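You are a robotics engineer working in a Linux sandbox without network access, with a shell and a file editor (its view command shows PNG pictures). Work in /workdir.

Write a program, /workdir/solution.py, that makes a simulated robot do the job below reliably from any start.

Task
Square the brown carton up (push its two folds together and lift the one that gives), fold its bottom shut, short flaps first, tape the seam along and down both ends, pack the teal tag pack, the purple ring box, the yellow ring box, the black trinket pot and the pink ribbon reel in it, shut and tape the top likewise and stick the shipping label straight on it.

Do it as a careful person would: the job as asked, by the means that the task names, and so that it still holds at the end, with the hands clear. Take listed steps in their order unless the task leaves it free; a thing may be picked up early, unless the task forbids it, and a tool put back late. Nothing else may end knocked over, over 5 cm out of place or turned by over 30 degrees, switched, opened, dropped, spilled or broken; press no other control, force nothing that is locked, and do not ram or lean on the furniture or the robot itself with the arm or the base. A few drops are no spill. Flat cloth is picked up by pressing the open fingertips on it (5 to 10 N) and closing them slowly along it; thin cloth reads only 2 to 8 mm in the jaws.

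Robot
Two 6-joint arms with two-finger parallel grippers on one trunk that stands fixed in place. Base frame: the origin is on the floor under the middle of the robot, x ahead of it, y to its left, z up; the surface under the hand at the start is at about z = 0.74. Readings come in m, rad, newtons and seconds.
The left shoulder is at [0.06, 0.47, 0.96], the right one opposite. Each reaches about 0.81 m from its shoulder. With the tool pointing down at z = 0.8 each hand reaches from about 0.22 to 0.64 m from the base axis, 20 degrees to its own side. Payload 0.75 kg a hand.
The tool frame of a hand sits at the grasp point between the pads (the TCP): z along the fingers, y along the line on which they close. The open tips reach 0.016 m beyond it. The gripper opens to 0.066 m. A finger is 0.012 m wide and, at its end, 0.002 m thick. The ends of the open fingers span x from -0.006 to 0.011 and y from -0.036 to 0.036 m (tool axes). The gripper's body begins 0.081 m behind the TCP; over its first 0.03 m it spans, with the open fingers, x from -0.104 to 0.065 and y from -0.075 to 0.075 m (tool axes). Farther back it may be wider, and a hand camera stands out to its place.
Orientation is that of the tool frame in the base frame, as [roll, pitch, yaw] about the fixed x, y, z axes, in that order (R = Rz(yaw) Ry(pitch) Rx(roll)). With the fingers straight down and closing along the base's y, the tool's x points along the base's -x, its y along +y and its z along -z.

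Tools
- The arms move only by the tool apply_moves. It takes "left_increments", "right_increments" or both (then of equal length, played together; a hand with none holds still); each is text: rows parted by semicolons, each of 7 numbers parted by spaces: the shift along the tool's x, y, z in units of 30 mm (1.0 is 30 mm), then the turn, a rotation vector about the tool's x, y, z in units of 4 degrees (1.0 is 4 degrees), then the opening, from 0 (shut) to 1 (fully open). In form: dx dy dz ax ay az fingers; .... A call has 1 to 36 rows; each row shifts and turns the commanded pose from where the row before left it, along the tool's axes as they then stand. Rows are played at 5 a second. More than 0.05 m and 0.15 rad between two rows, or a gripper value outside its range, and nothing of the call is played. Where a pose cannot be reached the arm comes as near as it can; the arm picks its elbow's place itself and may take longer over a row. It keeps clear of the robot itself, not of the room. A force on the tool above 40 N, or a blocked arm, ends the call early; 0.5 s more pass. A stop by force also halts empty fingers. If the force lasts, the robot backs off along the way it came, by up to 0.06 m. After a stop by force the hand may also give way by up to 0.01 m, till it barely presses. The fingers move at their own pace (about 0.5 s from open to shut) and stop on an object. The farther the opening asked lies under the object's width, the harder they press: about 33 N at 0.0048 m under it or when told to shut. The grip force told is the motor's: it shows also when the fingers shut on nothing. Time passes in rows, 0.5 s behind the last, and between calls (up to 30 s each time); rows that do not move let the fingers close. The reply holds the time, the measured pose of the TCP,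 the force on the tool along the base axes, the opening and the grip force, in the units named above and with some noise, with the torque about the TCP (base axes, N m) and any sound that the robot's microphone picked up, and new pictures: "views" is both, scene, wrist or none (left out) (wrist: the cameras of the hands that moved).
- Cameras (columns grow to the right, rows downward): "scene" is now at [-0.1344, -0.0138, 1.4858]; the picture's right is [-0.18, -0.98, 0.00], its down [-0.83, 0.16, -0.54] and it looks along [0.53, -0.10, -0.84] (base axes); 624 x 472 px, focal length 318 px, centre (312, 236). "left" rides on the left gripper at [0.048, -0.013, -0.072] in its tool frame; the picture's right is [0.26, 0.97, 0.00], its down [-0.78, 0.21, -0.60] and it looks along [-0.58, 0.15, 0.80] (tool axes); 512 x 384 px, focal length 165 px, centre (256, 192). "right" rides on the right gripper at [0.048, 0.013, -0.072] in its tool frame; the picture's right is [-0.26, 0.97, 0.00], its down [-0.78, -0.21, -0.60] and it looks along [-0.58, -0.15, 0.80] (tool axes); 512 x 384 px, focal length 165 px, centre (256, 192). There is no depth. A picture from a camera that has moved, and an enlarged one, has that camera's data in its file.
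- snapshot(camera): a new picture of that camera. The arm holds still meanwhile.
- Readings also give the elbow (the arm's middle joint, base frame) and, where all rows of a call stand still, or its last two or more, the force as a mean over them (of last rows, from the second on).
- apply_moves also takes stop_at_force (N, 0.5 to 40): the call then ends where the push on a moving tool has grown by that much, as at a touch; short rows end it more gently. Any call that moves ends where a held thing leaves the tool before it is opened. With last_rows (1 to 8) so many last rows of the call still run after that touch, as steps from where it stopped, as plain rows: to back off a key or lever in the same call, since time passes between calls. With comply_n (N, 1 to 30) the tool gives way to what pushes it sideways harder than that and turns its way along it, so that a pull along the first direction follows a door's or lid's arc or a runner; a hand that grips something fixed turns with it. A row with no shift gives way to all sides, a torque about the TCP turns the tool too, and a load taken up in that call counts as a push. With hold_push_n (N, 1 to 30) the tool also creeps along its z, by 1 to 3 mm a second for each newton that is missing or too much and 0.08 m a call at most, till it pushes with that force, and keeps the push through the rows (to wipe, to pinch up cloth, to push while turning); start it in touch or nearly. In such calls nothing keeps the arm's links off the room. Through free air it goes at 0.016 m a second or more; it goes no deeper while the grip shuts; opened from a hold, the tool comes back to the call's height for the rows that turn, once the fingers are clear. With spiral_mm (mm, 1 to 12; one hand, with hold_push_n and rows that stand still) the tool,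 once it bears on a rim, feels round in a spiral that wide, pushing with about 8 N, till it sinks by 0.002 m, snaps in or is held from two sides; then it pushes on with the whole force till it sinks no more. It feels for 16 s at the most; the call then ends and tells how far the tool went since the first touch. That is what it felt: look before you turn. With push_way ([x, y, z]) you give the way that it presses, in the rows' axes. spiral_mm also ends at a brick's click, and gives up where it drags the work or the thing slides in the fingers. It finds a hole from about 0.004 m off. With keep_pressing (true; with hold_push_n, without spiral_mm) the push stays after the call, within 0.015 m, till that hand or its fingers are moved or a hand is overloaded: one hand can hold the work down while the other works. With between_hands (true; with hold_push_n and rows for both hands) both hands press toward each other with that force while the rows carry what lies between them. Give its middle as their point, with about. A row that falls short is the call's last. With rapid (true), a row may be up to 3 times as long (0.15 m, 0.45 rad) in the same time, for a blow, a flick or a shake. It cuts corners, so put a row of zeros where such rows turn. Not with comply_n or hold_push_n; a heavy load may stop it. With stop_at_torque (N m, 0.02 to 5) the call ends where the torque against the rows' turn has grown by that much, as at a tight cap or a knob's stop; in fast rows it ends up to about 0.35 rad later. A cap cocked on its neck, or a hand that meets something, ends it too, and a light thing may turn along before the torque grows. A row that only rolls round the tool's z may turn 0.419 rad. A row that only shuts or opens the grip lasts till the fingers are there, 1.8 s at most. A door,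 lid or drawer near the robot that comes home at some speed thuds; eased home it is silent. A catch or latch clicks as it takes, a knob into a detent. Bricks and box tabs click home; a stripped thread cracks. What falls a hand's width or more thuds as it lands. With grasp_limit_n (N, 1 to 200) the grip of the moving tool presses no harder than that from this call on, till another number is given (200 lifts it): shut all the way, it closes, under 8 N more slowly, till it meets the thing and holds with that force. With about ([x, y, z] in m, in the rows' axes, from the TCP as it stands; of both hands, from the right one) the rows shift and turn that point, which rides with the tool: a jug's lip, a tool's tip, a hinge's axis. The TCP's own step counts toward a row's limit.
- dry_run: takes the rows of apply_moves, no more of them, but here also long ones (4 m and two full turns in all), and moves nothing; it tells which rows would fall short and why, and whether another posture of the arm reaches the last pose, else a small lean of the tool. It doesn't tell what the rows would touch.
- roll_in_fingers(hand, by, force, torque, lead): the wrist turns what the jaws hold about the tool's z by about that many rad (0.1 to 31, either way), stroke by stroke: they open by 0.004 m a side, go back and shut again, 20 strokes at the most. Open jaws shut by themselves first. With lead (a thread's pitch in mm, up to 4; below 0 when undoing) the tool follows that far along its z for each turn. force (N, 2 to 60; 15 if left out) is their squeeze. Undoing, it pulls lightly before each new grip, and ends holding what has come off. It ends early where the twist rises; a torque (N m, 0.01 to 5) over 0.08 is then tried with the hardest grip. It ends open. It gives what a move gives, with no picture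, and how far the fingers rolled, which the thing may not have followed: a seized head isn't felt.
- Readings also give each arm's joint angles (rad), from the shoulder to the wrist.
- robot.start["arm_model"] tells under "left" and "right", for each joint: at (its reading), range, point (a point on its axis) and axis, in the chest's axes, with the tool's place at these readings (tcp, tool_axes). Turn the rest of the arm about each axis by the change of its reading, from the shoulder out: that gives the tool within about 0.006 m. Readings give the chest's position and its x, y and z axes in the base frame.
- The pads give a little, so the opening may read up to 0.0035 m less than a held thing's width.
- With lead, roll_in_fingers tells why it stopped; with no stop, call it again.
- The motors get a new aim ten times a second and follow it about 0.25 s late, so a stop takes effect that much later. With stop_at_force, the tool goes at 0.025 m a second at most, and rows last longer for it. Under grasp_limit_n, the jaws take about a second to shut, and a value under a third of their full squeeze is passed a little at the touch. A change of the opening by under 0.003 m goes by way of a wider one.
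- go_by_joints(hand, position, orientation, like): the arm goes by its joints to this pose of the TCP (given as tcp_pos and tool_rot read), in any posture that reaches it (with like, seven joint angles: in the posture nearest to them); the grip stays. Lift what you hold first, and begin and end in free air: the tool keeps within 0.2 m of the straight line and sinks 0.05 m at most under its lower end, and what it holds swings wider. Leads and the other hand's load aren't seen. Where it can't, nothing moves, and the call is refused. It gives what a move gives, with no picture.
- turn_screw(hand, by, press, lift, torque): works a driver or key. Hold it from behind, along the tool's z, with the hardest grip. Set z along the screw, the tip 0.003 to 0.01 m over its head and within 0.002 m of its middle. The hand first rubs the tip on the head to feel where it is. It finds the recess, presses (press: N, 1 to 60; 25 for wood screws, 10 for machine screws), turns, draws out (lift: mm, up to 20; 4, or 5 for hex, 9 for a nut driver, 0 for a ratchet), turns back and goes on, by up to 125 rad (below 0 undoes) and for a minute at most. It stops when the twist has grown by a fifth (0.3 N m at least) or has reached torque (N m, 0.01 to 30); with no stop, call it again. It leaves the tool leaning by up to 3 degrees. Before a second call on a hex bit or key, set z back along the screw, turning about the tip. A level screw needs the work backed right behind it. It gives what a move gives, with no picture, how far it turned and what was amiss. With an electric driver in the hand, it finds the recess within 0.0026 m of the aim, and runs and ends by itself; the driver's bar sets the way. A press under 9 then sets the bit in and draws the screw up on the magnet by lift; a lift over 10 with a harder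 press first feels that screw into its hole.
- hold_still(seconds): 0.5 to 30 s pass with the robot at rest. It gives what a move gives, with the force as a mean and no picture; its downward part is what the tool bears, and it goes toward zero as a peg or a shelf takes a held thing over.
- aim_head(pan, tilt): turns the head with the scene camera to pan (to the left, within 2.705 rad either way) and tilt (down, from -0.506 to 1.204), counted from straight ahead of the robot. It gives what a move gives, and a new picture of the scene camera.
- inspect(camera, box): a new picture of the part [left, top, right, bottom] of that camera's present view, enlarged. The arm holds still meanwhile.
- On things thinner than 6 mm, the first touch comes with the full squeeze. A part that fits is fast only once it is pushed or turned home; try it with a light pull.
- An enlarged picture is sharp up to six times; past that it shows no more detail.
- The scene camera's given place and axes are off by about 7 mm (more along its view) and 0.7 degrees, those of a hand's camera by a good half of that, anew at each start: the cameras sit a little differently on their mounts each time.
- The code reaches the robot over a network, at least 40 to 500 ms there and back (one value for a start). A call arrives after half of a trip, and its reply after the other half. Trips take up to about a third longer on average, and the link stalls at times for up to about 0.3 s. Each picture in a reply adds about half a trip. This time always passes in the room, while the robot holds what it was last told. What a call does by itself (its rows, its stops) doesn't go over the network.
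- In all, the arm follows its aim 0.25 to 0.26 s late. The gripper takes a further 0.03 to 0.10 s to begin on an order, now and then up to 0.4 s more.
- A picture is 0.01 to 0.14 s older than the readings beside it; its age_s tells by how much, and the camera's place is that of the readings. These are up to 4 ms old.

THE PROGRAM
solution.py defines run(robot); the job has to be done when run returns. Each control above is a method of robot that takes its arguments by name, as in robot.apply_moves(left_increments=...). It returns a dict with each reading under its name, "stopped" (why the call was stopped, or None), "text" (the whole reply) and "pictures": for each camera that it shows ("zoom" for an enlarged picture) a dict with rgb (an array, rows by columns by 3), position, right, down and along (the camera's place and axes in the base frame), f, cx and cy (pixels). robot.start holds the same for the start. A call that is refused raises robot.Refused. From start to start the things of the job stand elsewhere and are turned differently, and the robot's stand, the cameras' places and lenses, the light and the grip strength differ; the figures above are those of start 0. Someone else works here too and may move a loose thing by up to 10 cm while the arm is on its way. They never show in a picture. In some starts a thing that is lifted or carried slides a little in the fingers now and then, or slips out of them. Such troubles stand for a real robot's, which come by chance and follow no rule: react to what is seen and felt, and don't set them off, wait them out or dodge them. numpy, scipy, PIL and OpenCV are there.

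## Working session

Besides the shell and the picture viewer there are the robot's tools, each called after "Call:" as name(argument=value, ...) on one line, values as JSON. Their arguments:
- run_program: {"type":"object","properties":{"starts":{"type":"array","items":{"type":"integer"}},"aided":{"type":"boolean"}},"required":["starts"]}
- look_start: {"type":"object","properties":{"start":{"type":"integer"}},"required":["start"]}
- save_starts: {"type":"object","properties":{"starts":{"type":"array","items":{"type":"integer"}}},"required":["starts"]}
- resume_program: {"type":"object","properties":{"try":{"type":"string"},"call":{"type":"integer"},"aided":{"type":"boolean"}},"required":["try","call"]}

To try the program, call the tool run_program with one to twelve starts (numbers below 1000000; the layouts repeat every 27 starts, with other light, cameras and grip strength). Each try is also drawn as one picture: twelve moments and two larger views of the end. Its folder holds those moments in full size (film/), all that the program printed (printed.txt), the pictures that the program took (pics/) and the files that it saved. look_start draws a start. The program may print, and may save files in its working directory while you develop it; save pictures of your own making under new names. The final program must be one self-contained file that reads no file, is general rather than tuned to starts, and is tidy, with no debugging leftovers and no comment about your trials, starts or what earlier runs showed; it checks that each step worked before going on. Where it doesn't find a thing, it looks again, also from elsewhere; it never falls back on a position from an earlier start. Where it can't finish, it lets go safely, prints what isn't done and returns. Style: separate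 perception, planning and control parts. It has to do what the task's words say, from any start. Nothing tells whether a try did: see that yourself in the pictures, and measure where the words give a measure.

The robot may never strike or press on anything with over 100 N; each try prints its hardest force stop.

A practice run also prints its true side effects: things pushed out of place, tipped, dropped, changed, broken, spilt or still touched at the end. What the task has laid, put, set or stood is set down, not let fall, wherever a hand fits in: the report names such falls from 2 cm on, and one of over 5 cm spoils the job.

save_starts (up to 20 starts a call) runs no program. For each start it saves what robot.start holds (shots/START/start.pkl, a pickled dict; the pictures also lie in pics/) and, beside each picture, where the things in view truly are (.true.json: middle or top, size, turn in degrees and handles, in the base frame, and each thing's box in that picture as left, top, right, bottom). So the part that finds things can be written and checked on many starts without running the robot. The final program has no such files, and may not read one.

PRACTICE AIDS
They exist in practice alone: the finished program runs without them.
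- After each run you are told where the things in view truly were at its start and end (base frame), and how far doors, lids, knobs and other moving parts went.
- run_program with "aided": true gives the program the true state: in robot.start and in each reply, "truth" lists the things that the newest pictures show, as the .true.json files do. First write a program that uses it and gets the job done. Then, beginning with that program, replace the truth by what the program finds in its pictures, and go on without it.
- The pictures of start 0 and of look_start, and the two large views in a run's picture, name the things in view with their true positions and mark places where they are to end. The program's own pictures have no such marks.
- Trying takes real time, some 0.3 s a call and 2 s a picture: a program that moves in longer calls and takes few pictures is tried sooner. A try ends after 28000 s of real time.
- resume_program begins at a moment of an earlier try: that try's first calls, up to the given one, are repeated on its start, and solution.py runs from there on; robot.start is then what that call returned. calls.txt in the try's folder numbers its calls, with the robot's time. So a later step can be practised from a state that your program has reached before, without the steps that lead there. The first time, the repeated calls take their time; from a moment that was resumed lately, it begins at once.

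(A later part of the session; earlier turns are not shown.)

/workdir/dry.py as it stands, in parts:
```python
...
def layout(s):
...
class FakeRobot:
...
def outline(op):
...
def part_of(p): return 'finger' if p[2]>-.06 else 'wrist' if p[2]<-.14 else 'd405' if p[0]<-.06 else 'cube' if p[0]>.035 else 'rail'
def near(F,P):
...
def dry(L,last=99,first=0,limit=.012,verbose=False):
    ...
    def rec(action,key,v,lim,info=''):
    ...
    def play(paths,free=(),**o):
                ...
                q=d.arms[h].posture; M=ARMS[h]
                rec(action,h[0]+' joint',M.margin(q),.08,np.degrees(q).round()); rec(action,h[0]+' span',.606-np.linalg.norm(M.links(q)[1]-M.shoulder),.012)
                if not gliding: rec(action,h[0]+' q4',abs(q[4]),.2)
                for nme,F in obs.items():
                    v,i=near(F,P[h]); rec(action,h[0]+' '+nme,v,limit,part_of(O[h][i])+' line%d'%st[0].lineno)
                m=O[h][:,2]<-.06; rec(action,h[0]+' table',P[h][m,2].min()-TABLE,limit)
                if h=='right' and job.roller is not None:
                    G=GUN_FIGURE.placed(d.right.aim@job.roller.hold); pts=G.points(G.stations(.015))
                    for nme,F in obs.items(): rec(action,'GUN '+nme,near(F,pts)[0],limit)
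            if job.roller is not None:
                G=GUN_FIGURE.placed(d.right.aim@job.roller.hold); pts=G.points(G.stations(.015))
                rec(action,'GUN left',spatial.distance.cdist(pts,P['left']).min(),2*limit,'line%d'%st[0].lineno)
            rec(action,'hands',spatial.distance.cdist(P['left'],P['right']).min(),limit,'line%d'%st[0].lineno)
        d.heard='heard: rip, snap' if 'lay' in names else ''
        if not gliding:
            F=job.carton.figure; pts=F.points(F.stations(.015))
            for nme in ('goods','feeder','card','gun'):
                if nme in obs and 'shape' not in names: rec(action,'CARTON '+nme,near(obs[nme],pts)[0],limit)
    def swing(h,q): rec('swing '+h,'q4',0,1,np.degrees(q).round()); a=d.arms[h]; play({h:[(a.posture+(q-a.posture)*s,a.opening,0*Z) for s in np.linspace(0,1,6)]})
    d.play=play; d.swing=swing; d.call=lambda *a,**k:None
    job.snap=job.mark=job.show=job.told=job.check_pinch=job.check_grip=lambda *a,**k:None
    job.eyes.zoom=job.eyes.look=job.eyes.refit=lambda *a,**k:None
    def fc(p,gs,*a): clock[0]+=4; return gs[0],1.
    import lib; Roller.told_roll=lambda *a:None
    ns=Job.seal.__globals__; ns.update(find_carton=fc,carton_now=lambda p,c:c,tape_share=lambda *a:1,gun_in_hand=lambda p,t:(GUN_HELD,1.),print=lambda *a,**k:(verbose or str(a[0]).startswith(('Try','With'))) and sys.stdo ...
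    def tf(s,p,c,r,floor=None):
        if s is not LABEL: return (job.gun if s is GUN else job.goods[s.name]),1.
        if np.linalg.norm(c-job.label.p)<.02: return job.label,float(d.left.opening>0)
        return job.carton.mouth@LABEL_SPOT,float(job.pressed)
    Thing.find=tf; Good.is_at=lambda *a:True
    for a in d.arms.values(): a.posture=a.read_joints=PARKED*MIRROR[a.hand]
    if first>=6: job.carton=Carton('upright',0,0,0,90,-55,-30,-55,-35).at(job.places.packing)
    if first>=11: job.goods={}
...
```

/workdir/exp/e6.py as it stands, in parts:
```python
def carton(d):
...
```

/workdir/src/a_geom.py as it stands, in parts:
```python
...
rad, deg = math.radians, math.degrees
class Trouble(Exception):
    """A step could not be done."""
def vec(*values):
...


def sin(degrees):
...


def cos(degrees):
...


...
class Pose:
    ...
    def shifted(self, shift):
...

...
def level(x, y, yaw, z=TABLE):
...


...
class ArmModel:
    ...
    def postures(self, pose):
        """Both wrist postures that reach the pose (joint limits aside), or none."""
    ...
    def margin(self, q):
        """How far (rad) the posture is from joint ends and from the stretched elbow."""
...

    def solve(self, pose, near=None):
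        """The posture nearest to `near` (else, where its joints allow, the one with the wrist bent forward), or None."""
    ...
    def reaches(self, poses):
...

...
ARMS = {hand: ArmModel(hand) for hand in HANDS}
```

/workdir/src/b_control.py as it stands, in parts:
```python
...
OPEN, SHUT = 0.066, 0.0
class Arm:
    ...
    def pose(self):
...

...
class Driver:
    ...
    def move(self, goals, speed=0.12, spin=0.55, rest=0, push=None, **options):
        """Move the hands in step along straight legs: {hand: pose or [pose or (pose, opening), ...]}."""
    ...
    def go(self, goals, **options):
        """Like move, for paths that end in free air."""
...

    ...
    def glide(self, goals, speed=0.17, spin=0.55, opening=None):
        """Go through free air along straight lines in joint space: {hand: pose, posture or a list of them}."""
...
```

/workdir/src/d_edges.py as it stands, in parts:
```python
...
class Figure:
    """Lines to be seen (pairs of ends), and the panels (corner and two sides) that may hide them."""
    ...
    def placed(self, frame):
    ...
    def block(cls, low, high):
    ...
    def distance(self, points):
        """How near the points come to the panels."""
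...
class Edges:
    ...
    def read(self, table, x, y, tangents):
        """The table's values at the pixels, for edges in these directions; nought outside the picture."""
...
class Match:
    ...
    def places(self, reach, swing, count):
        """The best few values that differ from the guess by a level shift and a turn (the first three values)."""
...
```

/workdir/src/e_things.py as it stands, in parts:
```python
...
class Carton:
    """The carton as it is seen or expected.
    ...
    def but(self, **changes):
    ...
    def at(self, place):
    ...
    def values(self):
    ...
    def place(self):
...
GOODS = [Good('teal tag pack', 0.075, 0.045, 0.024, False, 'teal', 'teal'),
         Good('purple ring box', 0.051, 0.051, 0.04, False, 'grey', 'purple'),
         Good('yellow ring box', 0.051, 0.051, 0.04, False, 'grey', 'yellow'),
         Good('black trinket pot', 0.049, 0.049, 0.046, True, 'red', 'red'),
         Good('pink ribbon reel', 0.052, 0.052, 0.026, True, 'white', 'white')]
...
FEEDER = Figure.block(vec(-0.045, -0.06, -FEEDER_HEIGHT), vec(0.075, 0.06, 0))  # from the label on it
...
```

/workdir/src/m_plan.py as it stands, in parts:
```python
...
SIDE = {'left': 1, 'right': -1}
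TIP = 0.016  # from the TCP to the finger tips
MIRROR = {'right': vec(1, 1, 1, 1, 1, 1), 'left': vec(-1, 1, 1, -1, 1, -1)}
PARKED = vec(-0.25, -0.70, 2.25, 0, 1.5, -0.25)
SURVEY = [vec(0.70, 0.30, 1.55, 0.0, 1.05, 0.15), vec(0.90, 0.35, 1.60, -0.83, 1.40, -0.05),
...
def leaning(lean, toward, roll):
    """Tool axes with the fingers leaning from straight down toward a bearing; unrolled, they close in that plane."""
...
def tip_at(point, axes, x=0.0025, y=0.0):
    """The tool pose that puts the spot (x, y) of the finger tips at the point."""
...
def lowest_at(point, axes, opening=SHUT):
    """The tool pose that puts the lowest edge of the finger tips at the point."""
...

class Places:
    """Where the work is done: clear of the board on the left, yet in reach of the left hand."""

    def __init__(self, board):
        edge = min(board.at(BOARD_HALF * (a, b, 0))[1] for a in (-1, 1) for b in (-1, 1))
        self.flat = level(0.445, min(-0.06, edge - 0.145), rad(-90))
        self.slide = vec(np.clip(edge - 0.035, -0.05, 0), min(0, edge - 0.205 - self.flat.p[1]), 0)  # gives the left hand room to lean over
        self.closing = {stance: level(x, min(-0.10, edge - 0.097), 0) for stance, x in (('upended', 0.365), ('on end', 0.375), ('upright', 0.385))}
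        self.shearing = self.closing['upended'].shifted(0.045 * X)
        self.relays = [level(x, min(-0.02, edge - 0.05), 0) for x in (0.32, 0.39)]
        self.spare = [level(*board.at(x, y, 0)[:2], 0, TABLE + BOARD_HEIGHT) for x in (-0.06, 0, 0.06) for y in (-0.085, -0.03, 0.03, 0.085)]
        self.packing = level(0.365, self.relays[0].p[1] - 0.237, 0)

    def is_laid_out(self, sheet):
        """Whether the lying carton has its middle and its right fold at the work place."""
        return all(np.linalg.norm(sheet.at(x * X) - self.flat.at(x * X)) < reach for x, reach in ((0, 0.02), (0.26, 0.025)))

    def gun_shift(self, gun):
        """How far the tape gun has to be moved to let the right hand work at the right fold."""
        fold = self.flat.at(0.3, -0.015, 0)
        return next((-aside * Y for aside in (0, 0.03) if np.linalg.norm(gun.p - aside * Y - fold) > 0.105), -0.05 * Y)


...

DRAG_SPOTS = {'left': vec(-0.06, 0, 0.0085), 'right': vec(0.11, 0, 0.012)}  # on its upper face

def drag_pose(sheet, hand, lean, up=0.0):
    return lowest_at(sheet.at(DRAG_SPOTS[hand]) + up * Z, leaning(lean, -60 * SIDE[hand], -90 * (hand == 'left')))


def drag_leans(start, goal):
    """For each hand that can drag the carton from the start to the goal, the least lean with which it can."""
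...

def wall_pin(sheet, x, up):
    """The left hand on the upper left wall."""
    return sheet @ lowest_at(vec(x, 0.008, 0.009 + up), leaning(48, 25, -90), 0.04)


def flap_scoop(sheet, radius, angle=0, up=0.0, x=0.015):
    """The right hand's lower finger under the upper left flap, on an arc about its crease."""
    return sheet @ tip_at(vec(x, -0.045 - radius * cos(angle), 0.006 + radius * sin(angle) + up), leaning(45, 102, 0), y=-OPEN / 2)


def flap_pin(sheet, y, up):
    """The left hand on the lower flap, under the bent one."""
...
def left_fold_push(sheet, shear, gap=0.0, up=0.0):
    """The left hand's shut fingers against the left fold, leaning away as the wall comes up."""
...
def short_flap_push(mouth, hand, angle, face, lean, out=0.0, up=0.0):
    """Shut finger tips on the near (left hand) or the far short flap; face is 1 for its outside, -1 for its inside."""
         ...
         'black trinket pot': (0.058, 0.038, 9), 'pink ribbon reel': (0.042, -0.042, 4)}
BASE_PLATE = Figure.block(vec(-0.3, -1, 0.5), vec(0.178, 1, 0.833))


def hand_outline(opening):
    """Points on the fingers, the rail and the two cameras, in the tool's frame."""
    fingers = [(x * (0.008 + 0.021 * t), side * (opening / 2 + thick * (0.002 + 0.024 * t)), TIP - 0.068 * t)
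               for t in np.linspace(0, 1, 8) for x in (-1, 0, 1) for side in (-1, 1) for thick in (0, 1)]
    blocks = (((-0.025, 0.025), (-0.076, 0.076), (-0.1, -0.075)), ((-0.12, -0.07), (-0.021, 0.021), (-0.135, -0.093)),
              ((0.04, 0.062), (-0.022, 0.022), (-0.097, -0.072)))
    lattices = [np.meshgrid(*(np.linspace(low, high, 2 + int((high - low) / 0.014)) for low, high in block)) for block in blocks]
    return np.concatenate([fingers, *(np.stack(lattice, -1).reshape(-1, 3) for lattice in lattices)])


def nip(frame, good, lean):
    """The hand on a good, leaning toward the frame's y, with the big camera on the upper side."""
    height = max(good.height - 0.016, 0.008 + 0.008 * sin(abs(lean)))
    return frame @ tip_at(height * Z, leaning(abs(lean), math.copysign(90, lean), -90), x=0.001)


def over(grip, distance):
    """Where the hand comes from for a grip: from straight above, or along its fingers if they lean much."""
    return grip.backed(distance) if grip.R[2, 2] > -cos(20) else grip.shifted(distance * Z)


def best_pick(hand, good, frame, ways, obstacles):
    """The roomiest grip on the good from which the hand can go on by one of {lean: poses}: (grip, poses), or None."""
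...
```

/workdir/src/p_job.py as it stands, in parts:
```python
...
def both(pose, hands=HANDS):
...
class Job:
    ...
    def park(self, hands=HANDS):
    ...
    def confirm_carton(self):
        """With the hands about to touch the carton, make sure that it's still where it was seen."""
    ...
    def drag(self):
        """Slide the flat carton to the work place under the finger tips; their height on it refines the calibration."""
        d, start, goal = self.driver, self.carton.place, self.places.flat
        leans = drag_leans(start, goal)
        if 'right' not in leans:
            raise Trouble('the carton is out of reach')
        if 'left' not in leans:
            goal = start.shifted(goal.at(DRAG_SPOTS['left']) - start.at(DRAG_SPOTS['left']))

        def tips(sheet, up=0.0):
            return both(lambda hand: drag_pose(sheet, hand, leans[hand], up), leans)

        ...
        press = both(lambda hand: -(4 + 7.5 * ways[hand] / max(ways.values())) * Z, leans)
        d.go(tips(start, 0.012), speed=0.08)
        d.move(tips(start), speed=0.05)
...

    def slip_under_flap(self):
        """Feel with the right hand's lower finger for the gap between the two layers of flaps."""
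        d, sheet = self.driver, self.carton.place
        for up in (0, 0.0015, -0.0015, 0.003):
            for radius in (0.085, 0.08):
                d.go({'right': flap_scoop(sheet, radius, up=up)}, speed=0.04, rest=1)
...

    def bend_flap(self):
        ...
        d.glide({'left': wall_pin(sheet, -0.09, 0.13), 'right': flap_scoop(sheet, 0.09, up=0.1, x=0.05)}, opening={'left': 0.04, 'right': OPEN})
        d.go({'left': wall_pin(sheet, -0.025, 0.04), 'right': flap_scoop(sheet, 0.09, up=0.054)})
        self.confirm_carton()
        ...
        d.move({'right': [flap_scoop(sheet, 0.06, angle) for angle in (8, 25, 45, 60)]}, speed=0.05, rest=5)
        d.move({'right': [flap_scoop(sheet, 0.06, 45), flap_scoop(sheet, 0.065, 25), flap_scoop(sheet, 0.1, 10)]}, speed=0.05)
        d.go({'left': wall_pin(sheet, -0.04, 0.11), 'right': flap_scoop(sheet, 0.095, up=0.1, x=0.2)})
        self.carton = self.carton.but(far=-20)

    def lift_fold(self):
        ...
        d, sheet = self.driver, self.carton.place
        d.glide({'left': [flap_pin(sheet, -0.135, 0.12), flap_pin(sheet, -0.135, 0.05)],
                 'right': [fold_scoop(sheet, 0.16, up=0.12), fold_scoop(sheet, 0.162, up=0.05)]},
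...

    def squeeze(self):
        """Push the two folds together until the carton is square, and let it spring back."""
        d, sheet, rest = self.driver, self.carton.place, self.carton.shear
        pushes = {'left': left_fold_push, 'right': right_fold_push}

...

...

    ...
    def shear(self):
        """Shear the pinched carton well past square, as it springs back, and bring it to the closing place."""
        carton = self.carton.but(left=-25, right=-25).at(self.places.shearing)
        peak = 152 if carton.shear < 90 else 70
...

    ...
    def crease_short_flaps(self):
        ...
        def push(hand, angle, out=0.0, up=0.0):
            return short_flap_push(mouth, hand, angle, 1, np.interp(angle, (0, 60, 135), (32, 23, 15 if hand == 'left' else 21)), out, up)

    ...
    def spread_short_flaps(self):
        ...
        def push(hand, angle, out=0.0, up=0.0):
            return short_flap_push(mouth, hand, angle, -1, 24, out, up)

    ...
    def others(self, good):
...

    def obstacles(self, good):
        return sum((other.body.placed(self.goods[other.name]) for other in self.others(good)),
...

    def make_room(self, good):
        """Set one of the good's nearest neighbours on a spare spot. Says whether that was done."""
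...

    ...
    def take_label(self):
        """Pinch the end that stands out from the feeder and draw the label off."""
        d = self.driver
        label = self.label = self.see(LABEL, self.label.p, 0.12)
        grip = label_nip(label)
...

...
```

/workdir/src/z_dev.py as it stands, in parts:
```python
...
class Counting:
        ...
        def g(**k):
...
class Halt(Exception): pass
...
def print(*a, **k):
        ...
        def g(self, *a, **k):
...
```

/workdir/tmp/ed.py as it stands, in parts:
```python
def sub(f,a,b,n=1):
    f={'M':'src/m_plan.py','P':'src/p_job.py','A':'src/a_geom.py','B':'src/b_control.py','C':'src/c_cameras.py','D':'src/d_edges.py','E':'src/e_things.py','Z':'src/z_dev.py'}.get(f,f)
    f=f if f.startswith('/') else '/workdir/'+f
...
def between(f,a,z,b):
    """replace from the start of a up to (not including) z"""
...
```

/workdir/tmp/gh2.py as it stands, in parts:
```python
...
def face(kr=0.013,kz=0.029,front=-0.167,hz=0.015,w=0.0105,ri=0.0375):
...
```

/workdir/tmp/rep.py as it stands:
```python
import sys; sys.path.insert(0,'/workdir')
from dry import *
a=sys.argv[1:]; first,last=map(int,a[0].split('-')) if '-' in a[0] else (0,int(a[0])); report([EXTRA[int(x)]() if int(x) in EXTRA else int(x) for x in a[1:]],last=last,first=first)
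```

```bash
cd /workdir; ./py <<'EOF'
M=ARMS['left']
def slack(P): 
    return M.UPPER+M.FORE-np.linalg.norm(P.p-M.HAND*P.R[:,2]-M.shoulder)
print(M.UPPER+M.FORE, M.HAND)
for y in (-.158,-.17,-.185,-.2):
  for x in (.445,.43):
    S=level(x,y,rad(-90))
    edge=y+.145
    slide=vec(np.clip(edge - 0.035, -0.05, 0), min(0, edge - 0.205 - y), 0)
    out={'drag%d'%l:min(slack(drag_pose(S,'left',l,u)) for u in (0,.12)) for l in (44,52,58)}
    out['wall']=slack(wall_pin(S,-.025,0)); out['flap']=min(slack(flap_pin(S,-.11,u)) for u in (0,.12))
    for sh in (16,30,45,60,84): out['push%d'%sh]=slack(left_fold_push(S.shifted(np.interp(sh,(30,60),(0,1))*slide),sh))
    out['pushup']=slack(left_fold_push(S,16,.013,.12))
    print(x,y,{k:int(1000*v) for k,v in out.items()})
# margin that reaches() asks for
for s in (.002,.005,.008,.01,.012,.015,.02):
    span=M.UPPER+M.FORE-s; knee=math.acos((M.UPPER**2+M.FORE**2-span**2)/(2*M.UPPER*M.FORE)); print(s, round(math.pi-knee,2))
EOF
```

```text
0.6059 0.1997
0.445 -0.158 {'drag44': 58, 'drag52': 79, 'drag58': 89, 'wall': 35, 'flap': 55, 'push16': 32, 'push30': 32, 'push45': 41, 'push60': 47, 'push84': 47, 'pushup': 32}
0.43 -0.158 {'drag44': 67, 'drag52': 87, 'drag58': 98, 'wall': 44, 'flap': 59, 'push16': 40, 'push30': 40, 'push45': 49, 'push60': 56, 'push84': 56, 'pushup': 41}
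0.445 -0.17 {'drag44': 49, 'drag52': 69, 'drag58': 80, 'wall': 26, 'flap': 43, 'push16': 22, 'push30': 22, 'push45': 31, 'push60': 38, 'push84': 38, 'pushup': 23}
0.43 -0.17 {'drag44': 57, 'drag52': 77, 'drag58': 88, 'wall': 34, 'flap': 47, 'push16': 30, 'push30': 30, 'push45': 39, 'push60': 47, 'push84': 47, 'pushup': 31}
0.445 -0.185 {'drag44': 36, 'drag52': 57, 'drag58': 67, 'wall': 13, 'flap': 29, 'push16': 10, 'push30': 10, 'push45': 19, 'push60': 26, 'push84': 26, 'pushup': 10}
0.43 -0.185 {'drag44': 44, 'drag52': 65, 'drag58': 76, 'wall': 21, 'flap': 33, 'push16': 18, 'push30': 18, 'push45': 27, 'push60': 34, 'push84': 34, 'pushup': 19}
0.445 -0.2 {'drag44': 24, 'drag52': 44, 'drag58': 55, 'wall': 1, 'flap': 15, 'push16': -2, 'push30': -2, 'push45': 6, 'push60': 13, 'push84': 13, 'pushup': -1}
0.43 -0.2 {'drag44': 32, 'drag52': 52, 'drag58': 63, 'wall': 9, 'flap': 19, 'push16': 5, 'push30': 5, 'push45': 14, 'push60': 21, 'push84': 21, 'pushup': 6}
0.002 0.16
0.005 0.26
0.008 0.33
0.01 0.36
0.012 0.4
0.015 0.45
0.02 0.52
```

```bash
cd /workdir; sed -n 124,131p src/a_geom.py; ./py <<'EOF'
M=ARMS['left']
def ease(P):
    qs=M.postures(P)
    return int(100*max(min(M.margin(q),q[2]-M.CRANK-.3) for q in qs)) if qs else -99
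for y in (-.158,-.17,-.185,-.2):
  for x in (.445,.43,.415):
    S=level(x,y,rad(-90))
    edge=y+.145
    slide=vec(np.clip(edge - 0.035, -0.05, 0), min(0, edge - 0.205 - y), 0)
    out={'drag%d'%l:min(ease(drag_pose(S,'left',l,u)) for u in (0,.12)) for l in (36,44,52,58)}
    for l,b in ((48,25),(48,35),(54,30),(60,30)): out['wall%d,%d'%(l,b)]=ease(S @ lowest_at(vec(-.025, 0.008, 0.009), leaning(l, b, -90), 0.04))
    out['flap']=min(ease(flap_pin(S,-.11,u)) for u in (0,.12))
    for sh in (16,45,84): out['push%d'%sh]=ease(left_fold_push(S.shifted(np.interp(sh,(30,60),(0,1))*slide),sh))
    print(x,y,out)
EOF
```

```text
class ArmModel:
    """Closed-form kinematics of one arm, with the joints counted as on the right arm."""

    UPPER, FORE, HAND, CRANK = 0.3059, 0.300, 0.1997, 0.1965
    LOW = vec(-2.9, -1.73, 0.1, -2.9, -1.75, -2.9)
    HIGH = vec(2.9, 1.17, 3.0, 2.9, 2.1, 2.9)
    STRAIGHT = 0.15  # rad; bent less, the wrist's two rolls cannot be told apart
    FLANGE = np.array([[0., 0, 1], [0, 1, 0], [-1, 0, 0]])
0.445 -0.158 {'drag36': 9, 'drag44': 15, 'drag52': 16, 'drag58': 16, 'wall48,25': 3, 'wall48,35': 3, 'wall54,30': 6, 'wall60,30': 6, 'flap': 14, 'push16': 10, 'push45': 12, 'push84': 12}
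0.43 -0.158 {'drag36': 13, 'drag44': 17, 'drag52': 19, 'drag58': 18, 'wall48,25': 6, 'wall48,35': 7, 'wall54,30': 9, 'wall60,30': 8, 'flap': 16, 'push16': 14, 'push45': 16, 'push84': 15}
0.415 -0.158 {'drag36': 16, 'drag44': 20, 'drag52': 21, 'drag58': 20, 'wall48,25': 10, 'wall48,35': 10, 'wall54,30': 11, 'wall60,30': 11, 'flap': 17, 'push16': 17, 'push45': 19, 'push84': 18}
0.445 -0.17 {'drag36': 4, 'drag44': 11, 'drag52': 13, 'drag58': 13, 'wall48,25': -1, 'wall48,35': 0, 'wall54,30': 2, 'wall60,30': 2, 'flap': 10, 'push16': 4, 'push45': 8, 'push84': 8}
0.43 -0.17 {'drag36': 8, 'drag44': 14, 'drag52': 16, 'drag58': 16, 'wall48,25': 2, 'wall48,35': 2, 'wall54,30': 5, 'wall60,30': 5, 'flap': 11, 'push16': 9, 'push45': 12, 'push84': 12}
0.415 -0.17 {'drag36': 12, 'drag44': 17, 'drag52': 18, 'drag58': 18, 'wall48,25': 6, 'wall48,35': 6, 'wall54,30': 8, 'wall60,30': 8, 'flap': 13, 'push16': 13, 'push45': 15, 'push84': 15}
0.445 -0.185 {'drag36': -2, 'drag44': 6, 'drag52': 9, 'drag58': 9, 'wall48,25': -9, 'wall48,35': -8, 'wall54,30': -3, 'wall60,30': -2, 'flap': 3, 'push16': -4, 'push45': 1, 'push84': 2}
0.43 -0.185 {'drag36': 2, 'drag44': 9, 'drag52': 12, 'drag58': 12, 'wall48,25': -4, 'wall48,35': -3, 'wall54,30': 0, 'wall60,30': 0, 'flap': 5, 'push16': 1, 'push45': 5, 'push84': 6}
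0.415 -0.185 {'drag36': 6, 'drag44': 12, 'drag52': 15, 'drag58': 14, 'wall48,25': 0, 'wall48,35': 0, 'wall54,30': 3, 'wall60,30': 3, 'flap': 7, 'push16': 6, 'push45': 9, 'push84': 10}
0.445 -0.2 {'drag36': -99, 'drag44': 0, 'drag52': 4, 'drag58': 5, 'wall48,25': -24, 'wall48,35': -22, 'wall54,30': -11, 'wall60,30': -8, 'flap': -4, 'push16': -99, 'push45': -9, 'push84': -5}
0.43 -0.2 {'drag36': -6, 'drag44': 4, 'drag52': 8, 'drag58': 8, 'wall48,25': -13, 'wall48,35': -13, 'wall54,30': -6, 'wall60,30': -4, 'flap': -1, 'push16': -9, 'push45': -2, 'push84': 0}
0.415 -0.2 {'drag36': 0, 'drag44': 7, 'drag52': 10, 'drag58': 11, 'wall48,25': -7, 'wall48,35': -7, 'wall54,30': -2, 'wall60,30': -1, 'flap': 0, 'push16': -1, 'push45': 3, 'push84': 4}
```

```bash
cd /workdir; cat > tmp/t1.py <<'EOF'
import sys; sys.path.insert(0,'/workdir')
from dry import *
M=ARMS['right']
def scoop(sheet,radius,angle=0,up=0.,x=.015,b=102,l=45):
    return sheet @ tip_at(vec(x, -0.045 - radius * cos(angle), 0.006 + radius * sin(angle) + up), leaning(l, b, 0), y=-OPEN / 2)
O=outline(OPEN)
for x in (.445,.43,.42):
  S=level(x,-.183,rad(-90))
  for b,l in ((102,45),(112,45),(120,45),(128,45),(135,45),(120,41)):
    out=[]
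    for r,a in ((.1,10),(.09,10),(.09,0),(.064,0),(.06,60)):
        P=scoop(S,r,a,b=b,l=l); pts=P.at(O); v,i=near(BASE_PLATE,pts)
        if pts[i][0]<.178 and pts[i][2]<.833: v=-v
        if (m:=((pts[:,0]<.178)&(pts[:,2]<.833))).any(): v=-min((.178-pts[m,0]).max(),(.833-pts[m,2]).max())
        q=M.solve(P); out.append('%3d%s m%.2f q4 %.2f'%(1000*v,part_of(O[i])[0],M.margin(q),q[4]))
    print(x,b,l,out)
EOF
python3 tmp/t1.py
```

```text
0.445 102 45 ['  8r m0.58 q4 0.62', ' 18r m0.60 q4 0.61', ' 17r m0.60 q4 0.63', ' 43r m0.65 q4 0.59', ' 79r m0.50 q4 0.49']
0.445 112 45 [' 10r m0.53 q4 0.56', ' 20r m0.54 q4 0.55', ' 19r m0.55 q4 0.59', ' 45r m0.58 q4 0.54', ' 81r m0.65 q4 0.38']
0.445 120 45 [' 14r m0.46 q4 0.53', ' 24r m0.42 q4 0.52', ' 23r m0.37 q4 0.57', ' 49r m0.30 q4 0.52', ' 85r m0.44 q4 0.31']
0.445 128 45 [' 21r m0.47 q4 -0.51', ' 30r m0.49 q4 -0.50', ' 29r m0.50 q4 -0.56', ' 55r m0.56 q4 -0.51', ' 91r m0.64 q4 -0.27']
0.445 135 45 [' 28r m0.46 q4 -0.50', ' 37r m0.48 q4 -0.49', ' 36r m0.49 q4 -0.55', ' 62r m0.55 q4 -0.51', ' 98r m0.64 q4 -0.27']
0.445 120 41 [' 18r m0.53 q4 0.41', ' 28r m0.52 q4 0.40', ' 26r m0.44 q4 0.45', ' 52r m0.37 q4 0.40', ' 90r m0.59 q4 0.21']
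0.43 102 45 [' -6r m0.56 q4 0.64', '  3r m0.58 q4 0.63', '  2r m0.58 q4 0.65', ' 28r m0.62 q4 0.61', ' 64r m0.53 q4 0.51']
0.43 112 45 [' -4r m0.50 q4 0.58', '  5r m0.52 q4 0.57', '  4r m0.52 q4 0.61', ' 30r m0.57 q4 0.57', ' 66r m0.63 q4 0.41']
0.43 120 45 ['  0r m0.46 q4 0.55', '  9r m0.47 q4 0.54', '  8r m0.42 q4 0.59', ' 34r m0.34 q4 0.55', ' 70r m0.48 q4 0.34']
0.43 128 45 ['  6r m0.22 q4 0.53', ' 15r m0.46 q4 -0.52', ' 14r m0.46 q4 -0.58', ' 40r m0.52 q4 -0.54', ' 76r m0.60 q4 -0.29']
0.43 135 45 [' 13r m0.43 q4 -0.52', ' 22r m0.45 q4 -0.51', ' 21r m0.45 q4 -0.58', ' 47r m0.51 q4 -0.53', ' 83r m0.60 q4 -0.29']
0.43 120 41 ['  3r m0.50 q4 0.44', ' 13r m0.52 q4 0.43', ' 11r m0.48 q4 0.47', ' 37r m0.41 q4 0.43', ' 75r m0.60 q4 0.24']
0.42 102 45 ['-16r m0.55 q4 0.65', ' -6r m0.56 q4 0.64', ' -7r m0.57 q4 0.66', ' 18r m0.61 q4 0.63', ' 54r m0.54 q4 0.53']
0.42 112 45 ['-14r m0.49 q4 0.60', ' -4r m0.50 q4 0.59', ' -5r m0.51 q4 0.62', ' 20r m0.55 q4 0.58', ' 56r m0.61 q4 0.42']
0.42 120 45 ['-10r m0.45 q4 0.57', '  0r m0.46 q4 0.56', ' -1r m0.45 q4 0.61', ' 24r m0.37 q4 0.56', ' 60r m0.51 q4 0.35']
0.42 128 45 [' -3r m0.26 q4 0.55', '  5r m0.21 q4 0.54', '  4r m0.44 q4 -0.60', ' 30r m0.50 q4 -0.55', ' 66r m0.57 q4 -0.31']
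0.42 135 45 ['  3r m0.41 q4 -0.54', ' 12r m0.43 q4 -0.53', ' 11r m0.43 q4 -0.60', ' 37r m0.49 q4 -0.55', ' 73r m0.57 q4 -0.30']
0.42 120 41 [' -6r m0.48 q4 0.46', '  3r m0.50 q4 0.44', '  1r m0.50 q4 0.49', ' 27r m0.44 q4 0.45', ' 66r m0.61 q4 0.26']
```

```bash
cd /workdir; python3 - <<'EOF'
import sys; sys.path.insert(0,'tmp'); from ed import *
sub('M',"        self.flat = level(0.445, min(-0.06, edge - 0.145), rad(-90))\n",
"""        self.stretch = np.interp(edge, (-0.054, -0.005), (1.4, 0))  # how much the left hand's spots have to come toward it
        self.flat = level(0.445 - 0.008 * self.stretch, min(-0.06, edge - 0.145 + 0.003 * self.stretch), rad(-90))
""")
sub('M',"'left': vec(-0.06, 0, 0.0085)","'left': vec(-0.062, -0.024, 0.0085)")
sub('M',"leaning(45, 102, 0), y=-OPEN / 2)","leaning(45, 105, 0), y=-OPEN / 2)")
sub('P',"""        d, sheet = self.driver, self.carton.place
        d.glide({'left': wall_pin(sheet, -0.09, 0.13), 'right'""","""        d, sheet = self.driver, self.carton.place
        x = -0.025 - 0.022 * self.places.stretch
        d.glide({'left': wall_pin(sheet, -0.09, 0.13), 'right'""")
s=open('src/p_job.py').read()
s=s.replace("wall_pin(sheet, -0.025,","wall_pin(sheet, x,").replace("wall_pin(sheet, -0.04, 0.11)","wall_pin(sheet, x - 0.015, 0.11)").replace("flap_scoop(sheet, 0.1, 10)","flap_scoop(sheet, 0.092, 10)")
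s=s.replace("flap_pin(sheet,","flap_pin(pinned,")
open('src/p_job.py','w').write(s)
sub('P',"""        d, sheet = self.driver, self.carton.place
        d.glide({'left': [flap_pin""","""        d, sheet = self.driver, self.carton.place
        pinned = sheet.shifted(0.012 * self.places.stretch * Y)
        d.glide({'left': [flap_pin""")
sub('P',"d, sheet, rest = self.driver, self.carton.place, self.carton.shear\n","d, sheet, rest = self.driver, self.carton.place.shifted(-0.018 * self.places.stretch * X), self.carton.shear\n")
EOF
(timeout 280 python3 tmp/rep.py 13 17 > tmp/r1.txt 2>&1 &) ; timeout 280 python3 tmp/rep.py 13 20 > tmp/r2.txt 2>&1; sleep 8; cut -c1-200 tmp/r1.txt | uniq | tail -40; cut -c1-200 tmp/r2.txt | uniq| tail -40
```

```text
Trying again, as the right hand cannot reach [ 0.324 -0.385  0.881] pointing [ 0.67  0.22 -0.71].
NOT DONE square the carton up
17 edge -0.038 t 374
drag:lyin CARTON gun 0.010  starts [17]
bend_flap:lyin l joint 0.054 [-56.  64.  54. -17.  15.  20.] starts [17]
bend_flap:lyin l goods 0.011 cube line243 starts [17]
withdraw/clear_off:lyin r plate 0.002 rail line65 starts [17]
Trying again, as the left hand cannot reach [ 0.303 -0.134  0.943] pointing [ 0.   -0.37 -0.93].
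NOT DONE shut and tape the bottom
20 edge -0.040 t 431
drag:lyin l goods 0.000 cube line210 starts [20]
bend_flap:lyin r plate 0.008 rail line248 starts [20]
bend_flap:lyin l goods 0.000 cube line243 starts [20]
bend_flap:lyin l joint 0.045 [-55.  64.  52. -25.  17.  30.] starts [20]
bend_flap:lyin r q4 0.175  starts [20]
lift_fold:lyin l plate 0.005 rail line271 starts [20]
squeeze:lyin l goods 0.005 cube line287 starts [20]
squeeze:lyin l joint 0.070 [-59.  63.  45.   3.  54.  31.] starts [20]
stand_up:lyin r plate 0.006 rail line300 starts [20]
pinch:upen l carton 0.009 finger line330 starts [20]
shear:upen l span 0.004  starts [20]
withdraw/clear_off:upen l carton 0.012 finger line65 starts [20]
withdraw/clear_off:upen r carton 0.007 finger line65 starts [20]
```

```bash
cd /workdir; python3 - <<'EOF'
import sys; sys.path.insert(0,'tmp'); from ed import *
between('M',"DRAG_SPOTS = {","def flap_scoop",'''def drag_spot(x):
    """A spot on the upper face."""
    return vec(x, 0, np.interp(x, (-0.1, -0.06, 0.11), (0.0072, 0.0085, 0.012)))


def drag_pose(sheet, hand, x, lean, up=0.0):
    return lowest_at(sheet.at(drag_spot(x)) + up * Z, leaning(lean, -60 * SIDE[hand], -90 * (hand == 'left')))


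def drag_holds(start, goal, obstacles):
    """For each hand that can drag the carton from the start to the goal, where and with what lean it does."""
    holds = {}
    for hand, spots, leans in (('left', (-0.06, -0.08, -0.095), (28, 36, 44, 22)), ('right', (0.11,), (15, 25, 35))):
        hold, merit = roomiest(hand, itertools.product(spots, leans), obstacles, SHUT,
                               lambda x, lean: [drag_pose(sheet, hand, x, lean, up) for sheet in (start, goal) for up in (0.12, 0)])
        if merit > 0.65:
            holds[hand] = hold
    return holds


WALL_PINS = [(-0.025, 48), (-0.035, 48), (-0.045, 48), (-0.06, 40), (-0.075, 34), (-0.085, 28), (-0.095, 24)]


def wall_pin(sheet, x, lean, up=0.0):
    """The left hand on the upper left wall."""
    return sheet @ lowest_at(vec(x, 0.008, drag_spot(x)[2] + up), leaning(lean, 25, -90), 0.04)


''')
sub('M',"class Places:",'''def hand_outline(opening):
    """Points on the fingers, the rail and the two cameras, in the tool's frame."""
    fingers = [(x * (0.008 + 0.021 * t), side * (opening / 2 + thick * (0.002 + 0.024 * t)), TIP - 0.068 * t)
               for t in np.linspace(0, 1, 8) for x in (-1, 0, 1) for side in (-1, 1) for thick in (0, 1)]
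    blocks = (((-0.025, 0.025), (-0.076, 0.076), (-0.1, -0.075)), ((-0.12, -0.07), (-0.021, 0.021), (-0.135, -0.093)),
              ((0.04, 0.062), (-0.022, 0.022), (-0.097, -0.072)))
    lattices = [np.meshgrid(*(np.linspace(low, high, 2 + int((high - low) / 0.014)) for low, high in block)) for block in blocks]
    return np.concatenate([fingers, *(np.stack(lattice, -1).reshape(-1, 3) for lattice in lattices)])


def roomiest(hand, options, obstacles, opening, poses_for):
    """The first option whose poses the hand takes with room to spare, and a merit of 1; failing that, the best one and less."""
    model, outline = ARMS[hand], hand_outline(opening)

    def merit(poses):
        ease = max((model.ease(q, poses) for q in model.postures(poses[0])), default=-1)
        return min(1, ease / 0.08, obstacles.distance(np.concatenate([pose.at(outline) for pose in poses])) / 0.01)

    return max(((option, merit(poses_for(*option))) for option in options), key=lambda result: result[1])


class Places:''')
s=open('src/m_plan.py').read()
i=s.rindex('def hand_outline'); j=s.index('def nip(')
s=s[:i]+s[j:]
s=s.replace("BASE_PLATE = Figure.block(vec(-0.3, -1, 0.5), vec(0.178, 1, 0.833))\n","")
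s=s.replace("PARKED = vec(","BASE_PLATE = Figure.block(vec(-0.3, -1, 0.5), vec(0.178, 1, 0.833))\nPARKED = vec(")
s=s.replace("vec(np.clip(edge - 0.035, -0.05, 0), min","vec(0.445 + np.clip(edge - 0.035, -0.05, 0) - self.flat.p[0], min")
s=s.replace("leaning(45, 105, 0), y=-OPEN / 2)","leaning(45, 102, 0), y=-OPEN / 2)").replace("0.445 - 0.008 * self.stretch","0.445 - 0.006 * self.stretch")
open('src/m_plan.py','w').write(s)
between('P',"        leans = drag_leans(start, goal)","        d.go(tips(start, 0.012), speed=0.08)",'''        holds = drag_holds(start, goal, self.surroundings())
        spots = {hand: drag_spot(x) for hand, (x, _) in holds.items()}
        if 'right' not in holds:
            raise Trouble('the carton is out of reach')
        if 'left' not in holds:
            goal = start.shifted(goal.at(drag_spot(-0.06)) - start.at(drag_spot(-0.06)))

        def tips(sheet, up=0.0):
            return both(lambda hand: drag_pose(sheet, hand, *holds[hand], up), holds)

        d.glide({hand: [tips(start, 0.12)[hand], tips(start, 0.04)[hand]] for hand in holds}, opening=SHUT)
        self.confirm_carton()
        ways = both(lambda hand: np.linalg.norm(goal.at(spots[hand]) - start.at(spots[hand])) + 0.005, holds)
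        press = both(lambda hand: -(4 + 7.5 * ways[hand] / max(ways.values())) * Z, holds)
''')
s=open('src/p_job.py').read()
i=s.index('        d.go(tips(start, 0.012), speed=0.08)'); j=s.index('    def slip_under_flap')
s=s[:i]+s[i:j].replace('leans','holds').replace('DRAG_SPOTS[hand]','spots[hand]')+s[j:]
open('src/p_job.py','w').write(s)
between('P',"        x = -0.025 - 0.022 * self.places.stretch","        self.carton = self.carton.but(far=-20)",'''        (x, lean), _ = roomiest('left', WALL_PINS, self.surroundings(), 0.04, lambda *pin: [wall_pin(sheet, *pin, up) for up in (0.04, 0)])
        flap = sheet.shifted((x + 0.025) / 2 * sheet.R[:, 0])
        print('  pin', x, lean, _)  # DEV
        d.glide({'left': wall_pin(sheet, -0.09, lean, 0.13), 'right': flap_scoop(flap, 0.09, up=0.1, x=0.05)}, opening={'left': 0.04, 'right': OPEN})
        d.go({'left': wall_pin(sheet, x, lean, 0.04), 'right': flap_scoop(flap, 0.09, up=0.054)})
        self.confirm_carton()
        d.go({'left': wall_pin(sheet, x, lean, 0.016), 'right': flap_scoop(flap, 0.09, up=0.014)}, speed=0.08)
        d.move({'left': wall_pin(sheet, x, lean)}, speed=0.05)
        d.move({'left': wall_pin(sheet, x, lean)}, push={'left': -14 * Z})
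        self.slip_under_flap(flap)
        d.move({'right': [flap_scoop(flap, 0.06, angle) for angle in (8, 25, 45, 60)]}, speed=0.05, rest=5)
        d.move({'right': [flap_scoop(flap, 0.06, 45), flap_scoop(flap, 0.065, 25), flap_scoop(flap, 0.095, 10)]}, speed=0.05)
        d.go({'left': wall_pin(sheet, x - 0.015, lean, 0.11), 'right': flap_scoop(flap, 0.095, up=0.06, x=0.04)})
        self.park(['right'])
''')
sub('P',"def slip_under_flap(self):","def slip_under_flap(self, sheet):")
sub('P',"""        d, sheet = self.driver, self.carton.place
        for up in (0, 0.0015""","""        d = self.driver
        for up in (0, 0.0015""")
between('P',"    def obstacles(self, good):","    def make_room",'''    def surroundings(self, but=None):
        """The goods, the label's feeder and the robot's own base."""
        return sum((other.body.placed(self.goods[other.name]) for other in self.others(but)), BASE_PLATE + FEEDER.placed(self.label))

    def obstacles(self, good):
        return self.surroundings(good) + self.carton.figure

''')
sub('P',"carton = self.carton.but(left=-25, right=-25).at(self.places.shearing)","carton = self.carton.but(left=-25 - 8 * self.places.stretch, right=-25).at(self.places.shearing)")
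sub('P',"            return short_flap_push(mouth, hand, angle, 1, np.interp(angle, (0, 60, 135), (32, 23, 15 if hand == 'left' else 21)), out, up)",
"""            lean = np.interp(angle, (0, 60, 135), vec(32, 23, 15) + 6 * self.places.stretch if hand == 'left' else (32, 23, 21))
            return short_flap_push(mouth, hand, angle, 1, lean, out, up)""")
sub('P',"short_flap_push(mouth, hand, angle, -1, 24, out, up)","short_flap_push(mouth, hand, angle, -1, 24 + 5 * self.places.stretch * (hand == 'left'), out, up)")
sub('dry.py',"str(a[0]).startswith(('Try','With'))","str(a[0]).startswith(('Try','With','  pin','  touch'))")
EOF
(timeout 280 python3 tmp/rep.py 13 17 > tmp/r1.txt 2>&1 &) ; timeout 280 python3 tmp/rep.py 13 20 > tmp/r2.txt 2>&1; sleep 8; cut -c1-200 tmp/r1.txt | uniq | tail -40; cut -c1-200 tmp/r2.txt | uniq| tail -40
```

```text
  touch {'right': np.float64(0.0)} {'right': (0.11, 15)}
  pin -0.045 48 0.527366365627363
17 edge -0.038 t 1326
drag:lyin CARTON gun 0.010  starts [17]
bend_flap:lyin l joint 0.042 [-56.  65.  52. -16.  16.  20.] starts [17]
bend_flap:lyin l goods 0.011 cube line247 starts [17]
bend_flap:lyin r plate 0.012 rail line251 starts [17]
lift_fold:lyin l joint 0.069 [-74.  63.  52.  43.  44. -74.] starts [17]
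lift_fold:lyin l plate 0.010 rail line275 starts [17]
squeeze:lyin l joint 0.068 [-59.  63.  45.   5.  54.  27.] starts [17]
squeeze:lyin l goods 0.010 cube line291 starts [17]
pinch:upen l carton 0.009 finger line334 starts [17]
swing left q4 0.000 [ -64.   27.   83. -120.  -17.  123.] starts [17]
swing right q4 0.000 [ -9. -21. 139. -50. -17. -13.] starts [17]
carry:on e l q4 0.162  starts [17]
move_good/take:upri l feeder 0.008 finger line771 starts [17]
tape/put_gun_back:upri GUN plate 0.000  starts [17]
stick_label/take_label:upri l feeder 0.000 finger line857 starts [17]
  touch {'right': np.float64(-0.0)} {'right': (0.11, 15)}
  touch {'left': np.float64(0.0), 'right': np.float64(0.0)} {'left': (-0.095, 28), 'right': (0.11, 15)}
  pin -0.075 34 0.23635301467033187
20 edge -0.040 t 1316
drag:lyin l joint 0.054 [-55.  64.  45.  -3.  43.   7.] starts [20]
drag:lyin l goods 0.011 finger line211 starts [20]
bend_flap:lyin l joint 0.019 [-54.  66.  43. -10.  38.  16.] starts [20]
bend_flap:lyin r plate 0.007 rail line251 starts [20]
bend_flap:lyin l goods 0.003 cube line247 starts [20]
lift_fold:lyin l plate 0.007 rail line275 starts [20]
squeeze:lyin l goods 0.005 cube line291 starts [20]
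squeeze:lyin l joint 0.064 [-59.  63.  45.   3.  54.  31.] starts [20]
stand_up:lyin r plate 0.008 rail line304 starts [20]
pinch:upen l carton 0.009 finger line334 starts [20]
swing left q4 0.000 [ -65.   27.   83. -120.  -17.  123.] starts [20]
swing right q4 0.000 [ -9. -21. 139. -51. -17. -13.] starts [20]
carry:on e l q4 0.158  starts [20]
tape/put_gun_back:upri GUN plate 0.000  starts [20]
stick_label/take_label:upri l feeder 0.000 finger line857 starts [20]
```

```bash
cd /workdir; cat > tmp/t1.py <<'EOF'
import sys; sys.path.insert(0,'/workdir')
from dry import *
M=ARMS['left']
for s in (20,17):
    L=layout(s); P=Places(L['board']); S=P.flat; print(s,S.p,{k[:4]:f.p.round(3) for k,f in L['goods'].items()})
    obs=sum((g.body.placed(L['goods'][g.name]) for g in GOODS),BASE_PLATE)
    R=[]
    for x,y,l,b,op in itertools.product((-.035,-.05,-.065,-.08,-.095),(.008,-.005,-.015),(18,24,30,36,42,48),(-10,5,25,40),(.04,)):
        poses=[S @ lowest_at(vec(x, y, 0.008+u), leaning(l, b, -90), op) for u in (.04,0)]
        e=max((M.ease(q,poses) for q in M.postures(poses[0])),default=-1); r=obs.distance(np.concatenate([p.at(hand_outline(op)) for p in poses]))
        R.append((round(min(e/.08,r/.01),2),x,y,l,b,round(e,3),round(r,3)))
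    for r in sorted(R)[::-1][:12]: print(r)
    print('y=.008'); [print(r) for r in sorted([r for r in R if r[2]==.008])[::-1][:4]]
EOF
python3 tmp/t1.py | sed 's/np.float64//g'
python3 - <<'EOF'
import sys; sys.path.insert(0,'tmp'); from ed import *
sub('dry.py',"rec(action,'GUN '+nme,near(F,pts)[0],limit)","rec(action,'GUN '+nme,near(F,pts)[0],limit,'line%d k%d/%d %s'%(st[0].lineno,k,n,pts[near(F,pts)[1]].round(3)))")
EOF
python3 tmp/rep.py 11-11 20 0 | grep GUN
```

```text
20 [ 0.439 -0.182  0.74 ] {'teal': array([0.357, 0.171, 0.748]), 'purp': array([0.308, 0.   , 0.748]), 'yell': array([0.408, 0.   , 0.748]), 'blac': array([0.308, 0.087, 0.748]), 'pink': array([0.408, 0.087, 0.748])}
((0.92), -0.095, -0.005, 30, 25, (0.092), (0.009))
((0.92), -0.095, -0.015, 30, 25, (0.119), (0.009))
((0.83), -0.05, -0.015, 48, 40, (0.095), (0.008))
((0.8), -0.05, -0.005, 48, 40, (0.076), (0.008))
((0.77), -0.05, -0.015, 42, 40, (0.061), (0.015))
((0.74), -0.095, 0.008, 30, 40, (0.06), (0.009))
((0.73), -0.08, -0.015, 30, 25, (0.058), (0.009))
((0.72), -0.08, -0.015, 30, 40, (0.058), (0.009))
((0.71), -0.095, -0.015, 30, 5, (0.056), (0.009))
((0.66), -0.095, 0.008, 30, 25, (0.053), (0.009))
((0.57), -0.065, -0.015, 48, 40, (0.142), (0.006))
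((0.55), -0.065, -0.015, 42, 40, (0.117), (0.006))
y=.008
((0.74), -0.095, 0.008, 30, 40, (0.06), (0.009))
((0.66), -0.095, 0.008, 30, 25, (0.053), (0.009))
((0.3), -0.08, 0.008, 48, 5, (0.058), (0.003))
((0.14), -0.05, 0.008, 48, 25, (0.048), (0.001))
17 [ 0.4393 -0.1802  0.74  ] {'teal': array([0.49 , 0.062, 0.748]), 'purp': array([0.319, 0.112, 0.748]), 'yell': array([0.319, 0.012, 0.748]), 'blac': array([0.406, 0.112, 0.748]), 'pink': array([0.406, 0.012, 0.748])}
((1.64), -0.08, -0.015, 36, 40, (0.131), (0.017))
((1.59), -0.095, -0.015, 30, 40, (0.127), (0.018))
((1.56), -0.095, -0.015, 30, 25, (0.125), (0.023))
((1.53), -0.065, -0.015, 42, 40, (0.122), (0.016))
((1.44), -0.095, 0.008, 36, 40, (0.132), (0.014))
((1.43), -0.095, -0.015, 36, 5, (0.117), (0.014))
((1.38), -0.095, -0.005, 36, 40, (0.16), (0.014))
((1.36), -0.08, -0.005, 36, 40, (0.109), (0.014))
((1.36), -0.08, -0.015, 36, 25, (0.131), (0.014))
((1.35), -0.095, 0.008, 36, 25, (0.126), (0.014))
((1.35), -0.095, -0.005, 36, 25, (0.157), (0.013))
((1.35), -0.095, -0.015, 36, 25, (0.178), (0.014))
y=.008
((1.44), -0.095, 0.008, 36, 40, (0.132), (0.014))
((1.35), -0.095, 0.008, 36, 25, (0.126), (0.014))
((0.97), -0.08, 0.008, 36, 40, (0.077), (0.013))
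((0.92), -0.065, 0.008, 42, 40, (0.073), (0.012))
tape/put_gun_back:upri GUN plate 0.000 line526 k11/69 [ 0.178 -0.433  0.828] starts [20, 0]
```

```bash
cd /workdir; cat > tmp/t1.py <<'EOF'
import sys; sys.path.insert(0,'/workdir')
from dry import *
S=level(.44,-.18,rad(-90))
for x,y,l,b in ((-.025,.008,48,25),(-.095,.008,36,25),(-.095,-.005,30,25),(-.095,.002,31,25),(-.095,.008,30,40)):
    P=(S @ lowest_at(vec(x, y, 0.008), leaning(l, b, -90), .04)).at(hand_outline(.04)); out=[]
    for a in (30,40,45,50,55,60,65):
        F=Carton('lying',.44,-.18,rad(-90),2,far=-a).figure
        Pn=P[hand_outline(.04)[:,2]<-.02]; out.append('%d:%.3f'%(a,near(Figure(panels=F.panels[[np.argmax(F.panels[:,0,2]+np.maximum(0,F.panels[:,1,2])+np.maximum(0,F.panels[:,2,2]))]]),Pn)[0]))
    print(x,y,l,b,out)
EOF
python3 tmp/t1.py; grep -h -E "SEE lying" runs/082_start*/log.txt | cut -c1-150 | grep -v "fl \[ *0  *0  *0  *0\]" | head -12
```

```text
-0.025 0.008 48 25 ['30:0.010', '40:0.002', '45:0.004', '50:0.001', '55:0.000', '60:0.000', '65:0.001']
-0.095 0.008 36 25 ['30:0.024', '40:0.021', '45:0.020', '50:0.017', '55:0.014', '60:0.013', '65:0.012']
-0.095 -0.005 30 25 ['30:0.020', '40:0.016', '45:0.014', '50:0.011', '55:0.008', '60:0.005', '65:0.003']
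-0.095 0.002 31 25 ['30:0.023', '40:0.020', '45:0.018', '50:0.016', '55:0.013', '60:0.010', '65:0.008']
-0.095 0.008 30 40 ['30:0.026', '40:0.023', '45:0.019', '50:0.015', '55:0.011', '60:0.007', '65:0.002']
  SEE lying 0.443 -0.136 -87 sh3 fl [  0   0   0 -20] q0.56 | err [ 2.  1. -0.] lw=2 lbf=-22 bw=178
  SEE lying 0.449 -0.151 -86 sh31 fl [ 0  0  0 -9] q0.57 | err [ 1. -2. -0.] lw=30 lbf=-11 bw=150
  SEE lying 0.449 -0.135 -92 sh3 fl [  0   0   0 -20] q0.61 | err [-4. -2. -0.] lw=2 lbf=-22 bw=178
  SEE lying 0.449 -0.129 -89 sh2 fl [  0   0   0 -21] q0.60 | err [-2.  2. -0.] lw=2 lbf=-23 bw=178
  SEE lying 0.453 -0.138 -89 sh30 fl [  0   0   0 -21] q0.61 | err [-2.  1. -0.] lbf=-22 lw=30 bw=150
  SEE lying 0.450 -0.123 -91 sh3 fl [  0   0   0 -18] q0.62 | err [-3. -2. -0.] lw=2 lbf=-19 bw=178
  SEE lying 0.461 -0.139 -92 sh31 fl [  0   0   0 -13] q0.62 | err [-3. -4. -0.] lw=30 lbf=-14 bw=150
  SEE lying 0.450 -0.153 -85 sh3 fl [  0   0   0 -20] q0.61 | err [-3. -4. -0.] lw=2 lbf=-21 bw=178
  SEE lying 0.445 -0.153 -88 sh3 fl [  0   0   0 -20] q0.59 | err [-2. -4. -0.] lw=2 bw=178 lbf=-21
  SEE lying 0.460 -0.142 -88 sh29 fl [  0   0   0 -14] q0.59 | err [-1. -6. -0.] lw=28 lbf=-16 bw=152
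  SEE lying 0.432 -0.058 -60 sh3 fl [ 0  0  0 -1] q0.61 | err [-2.  6. -0.] 
  SEE lying 0.445 -0.060 -88 sh3 fl [ 0  0  0 -6] q0.60 | err [-1.  7. -0.] lw=2 lbf=-22 bw=178
```

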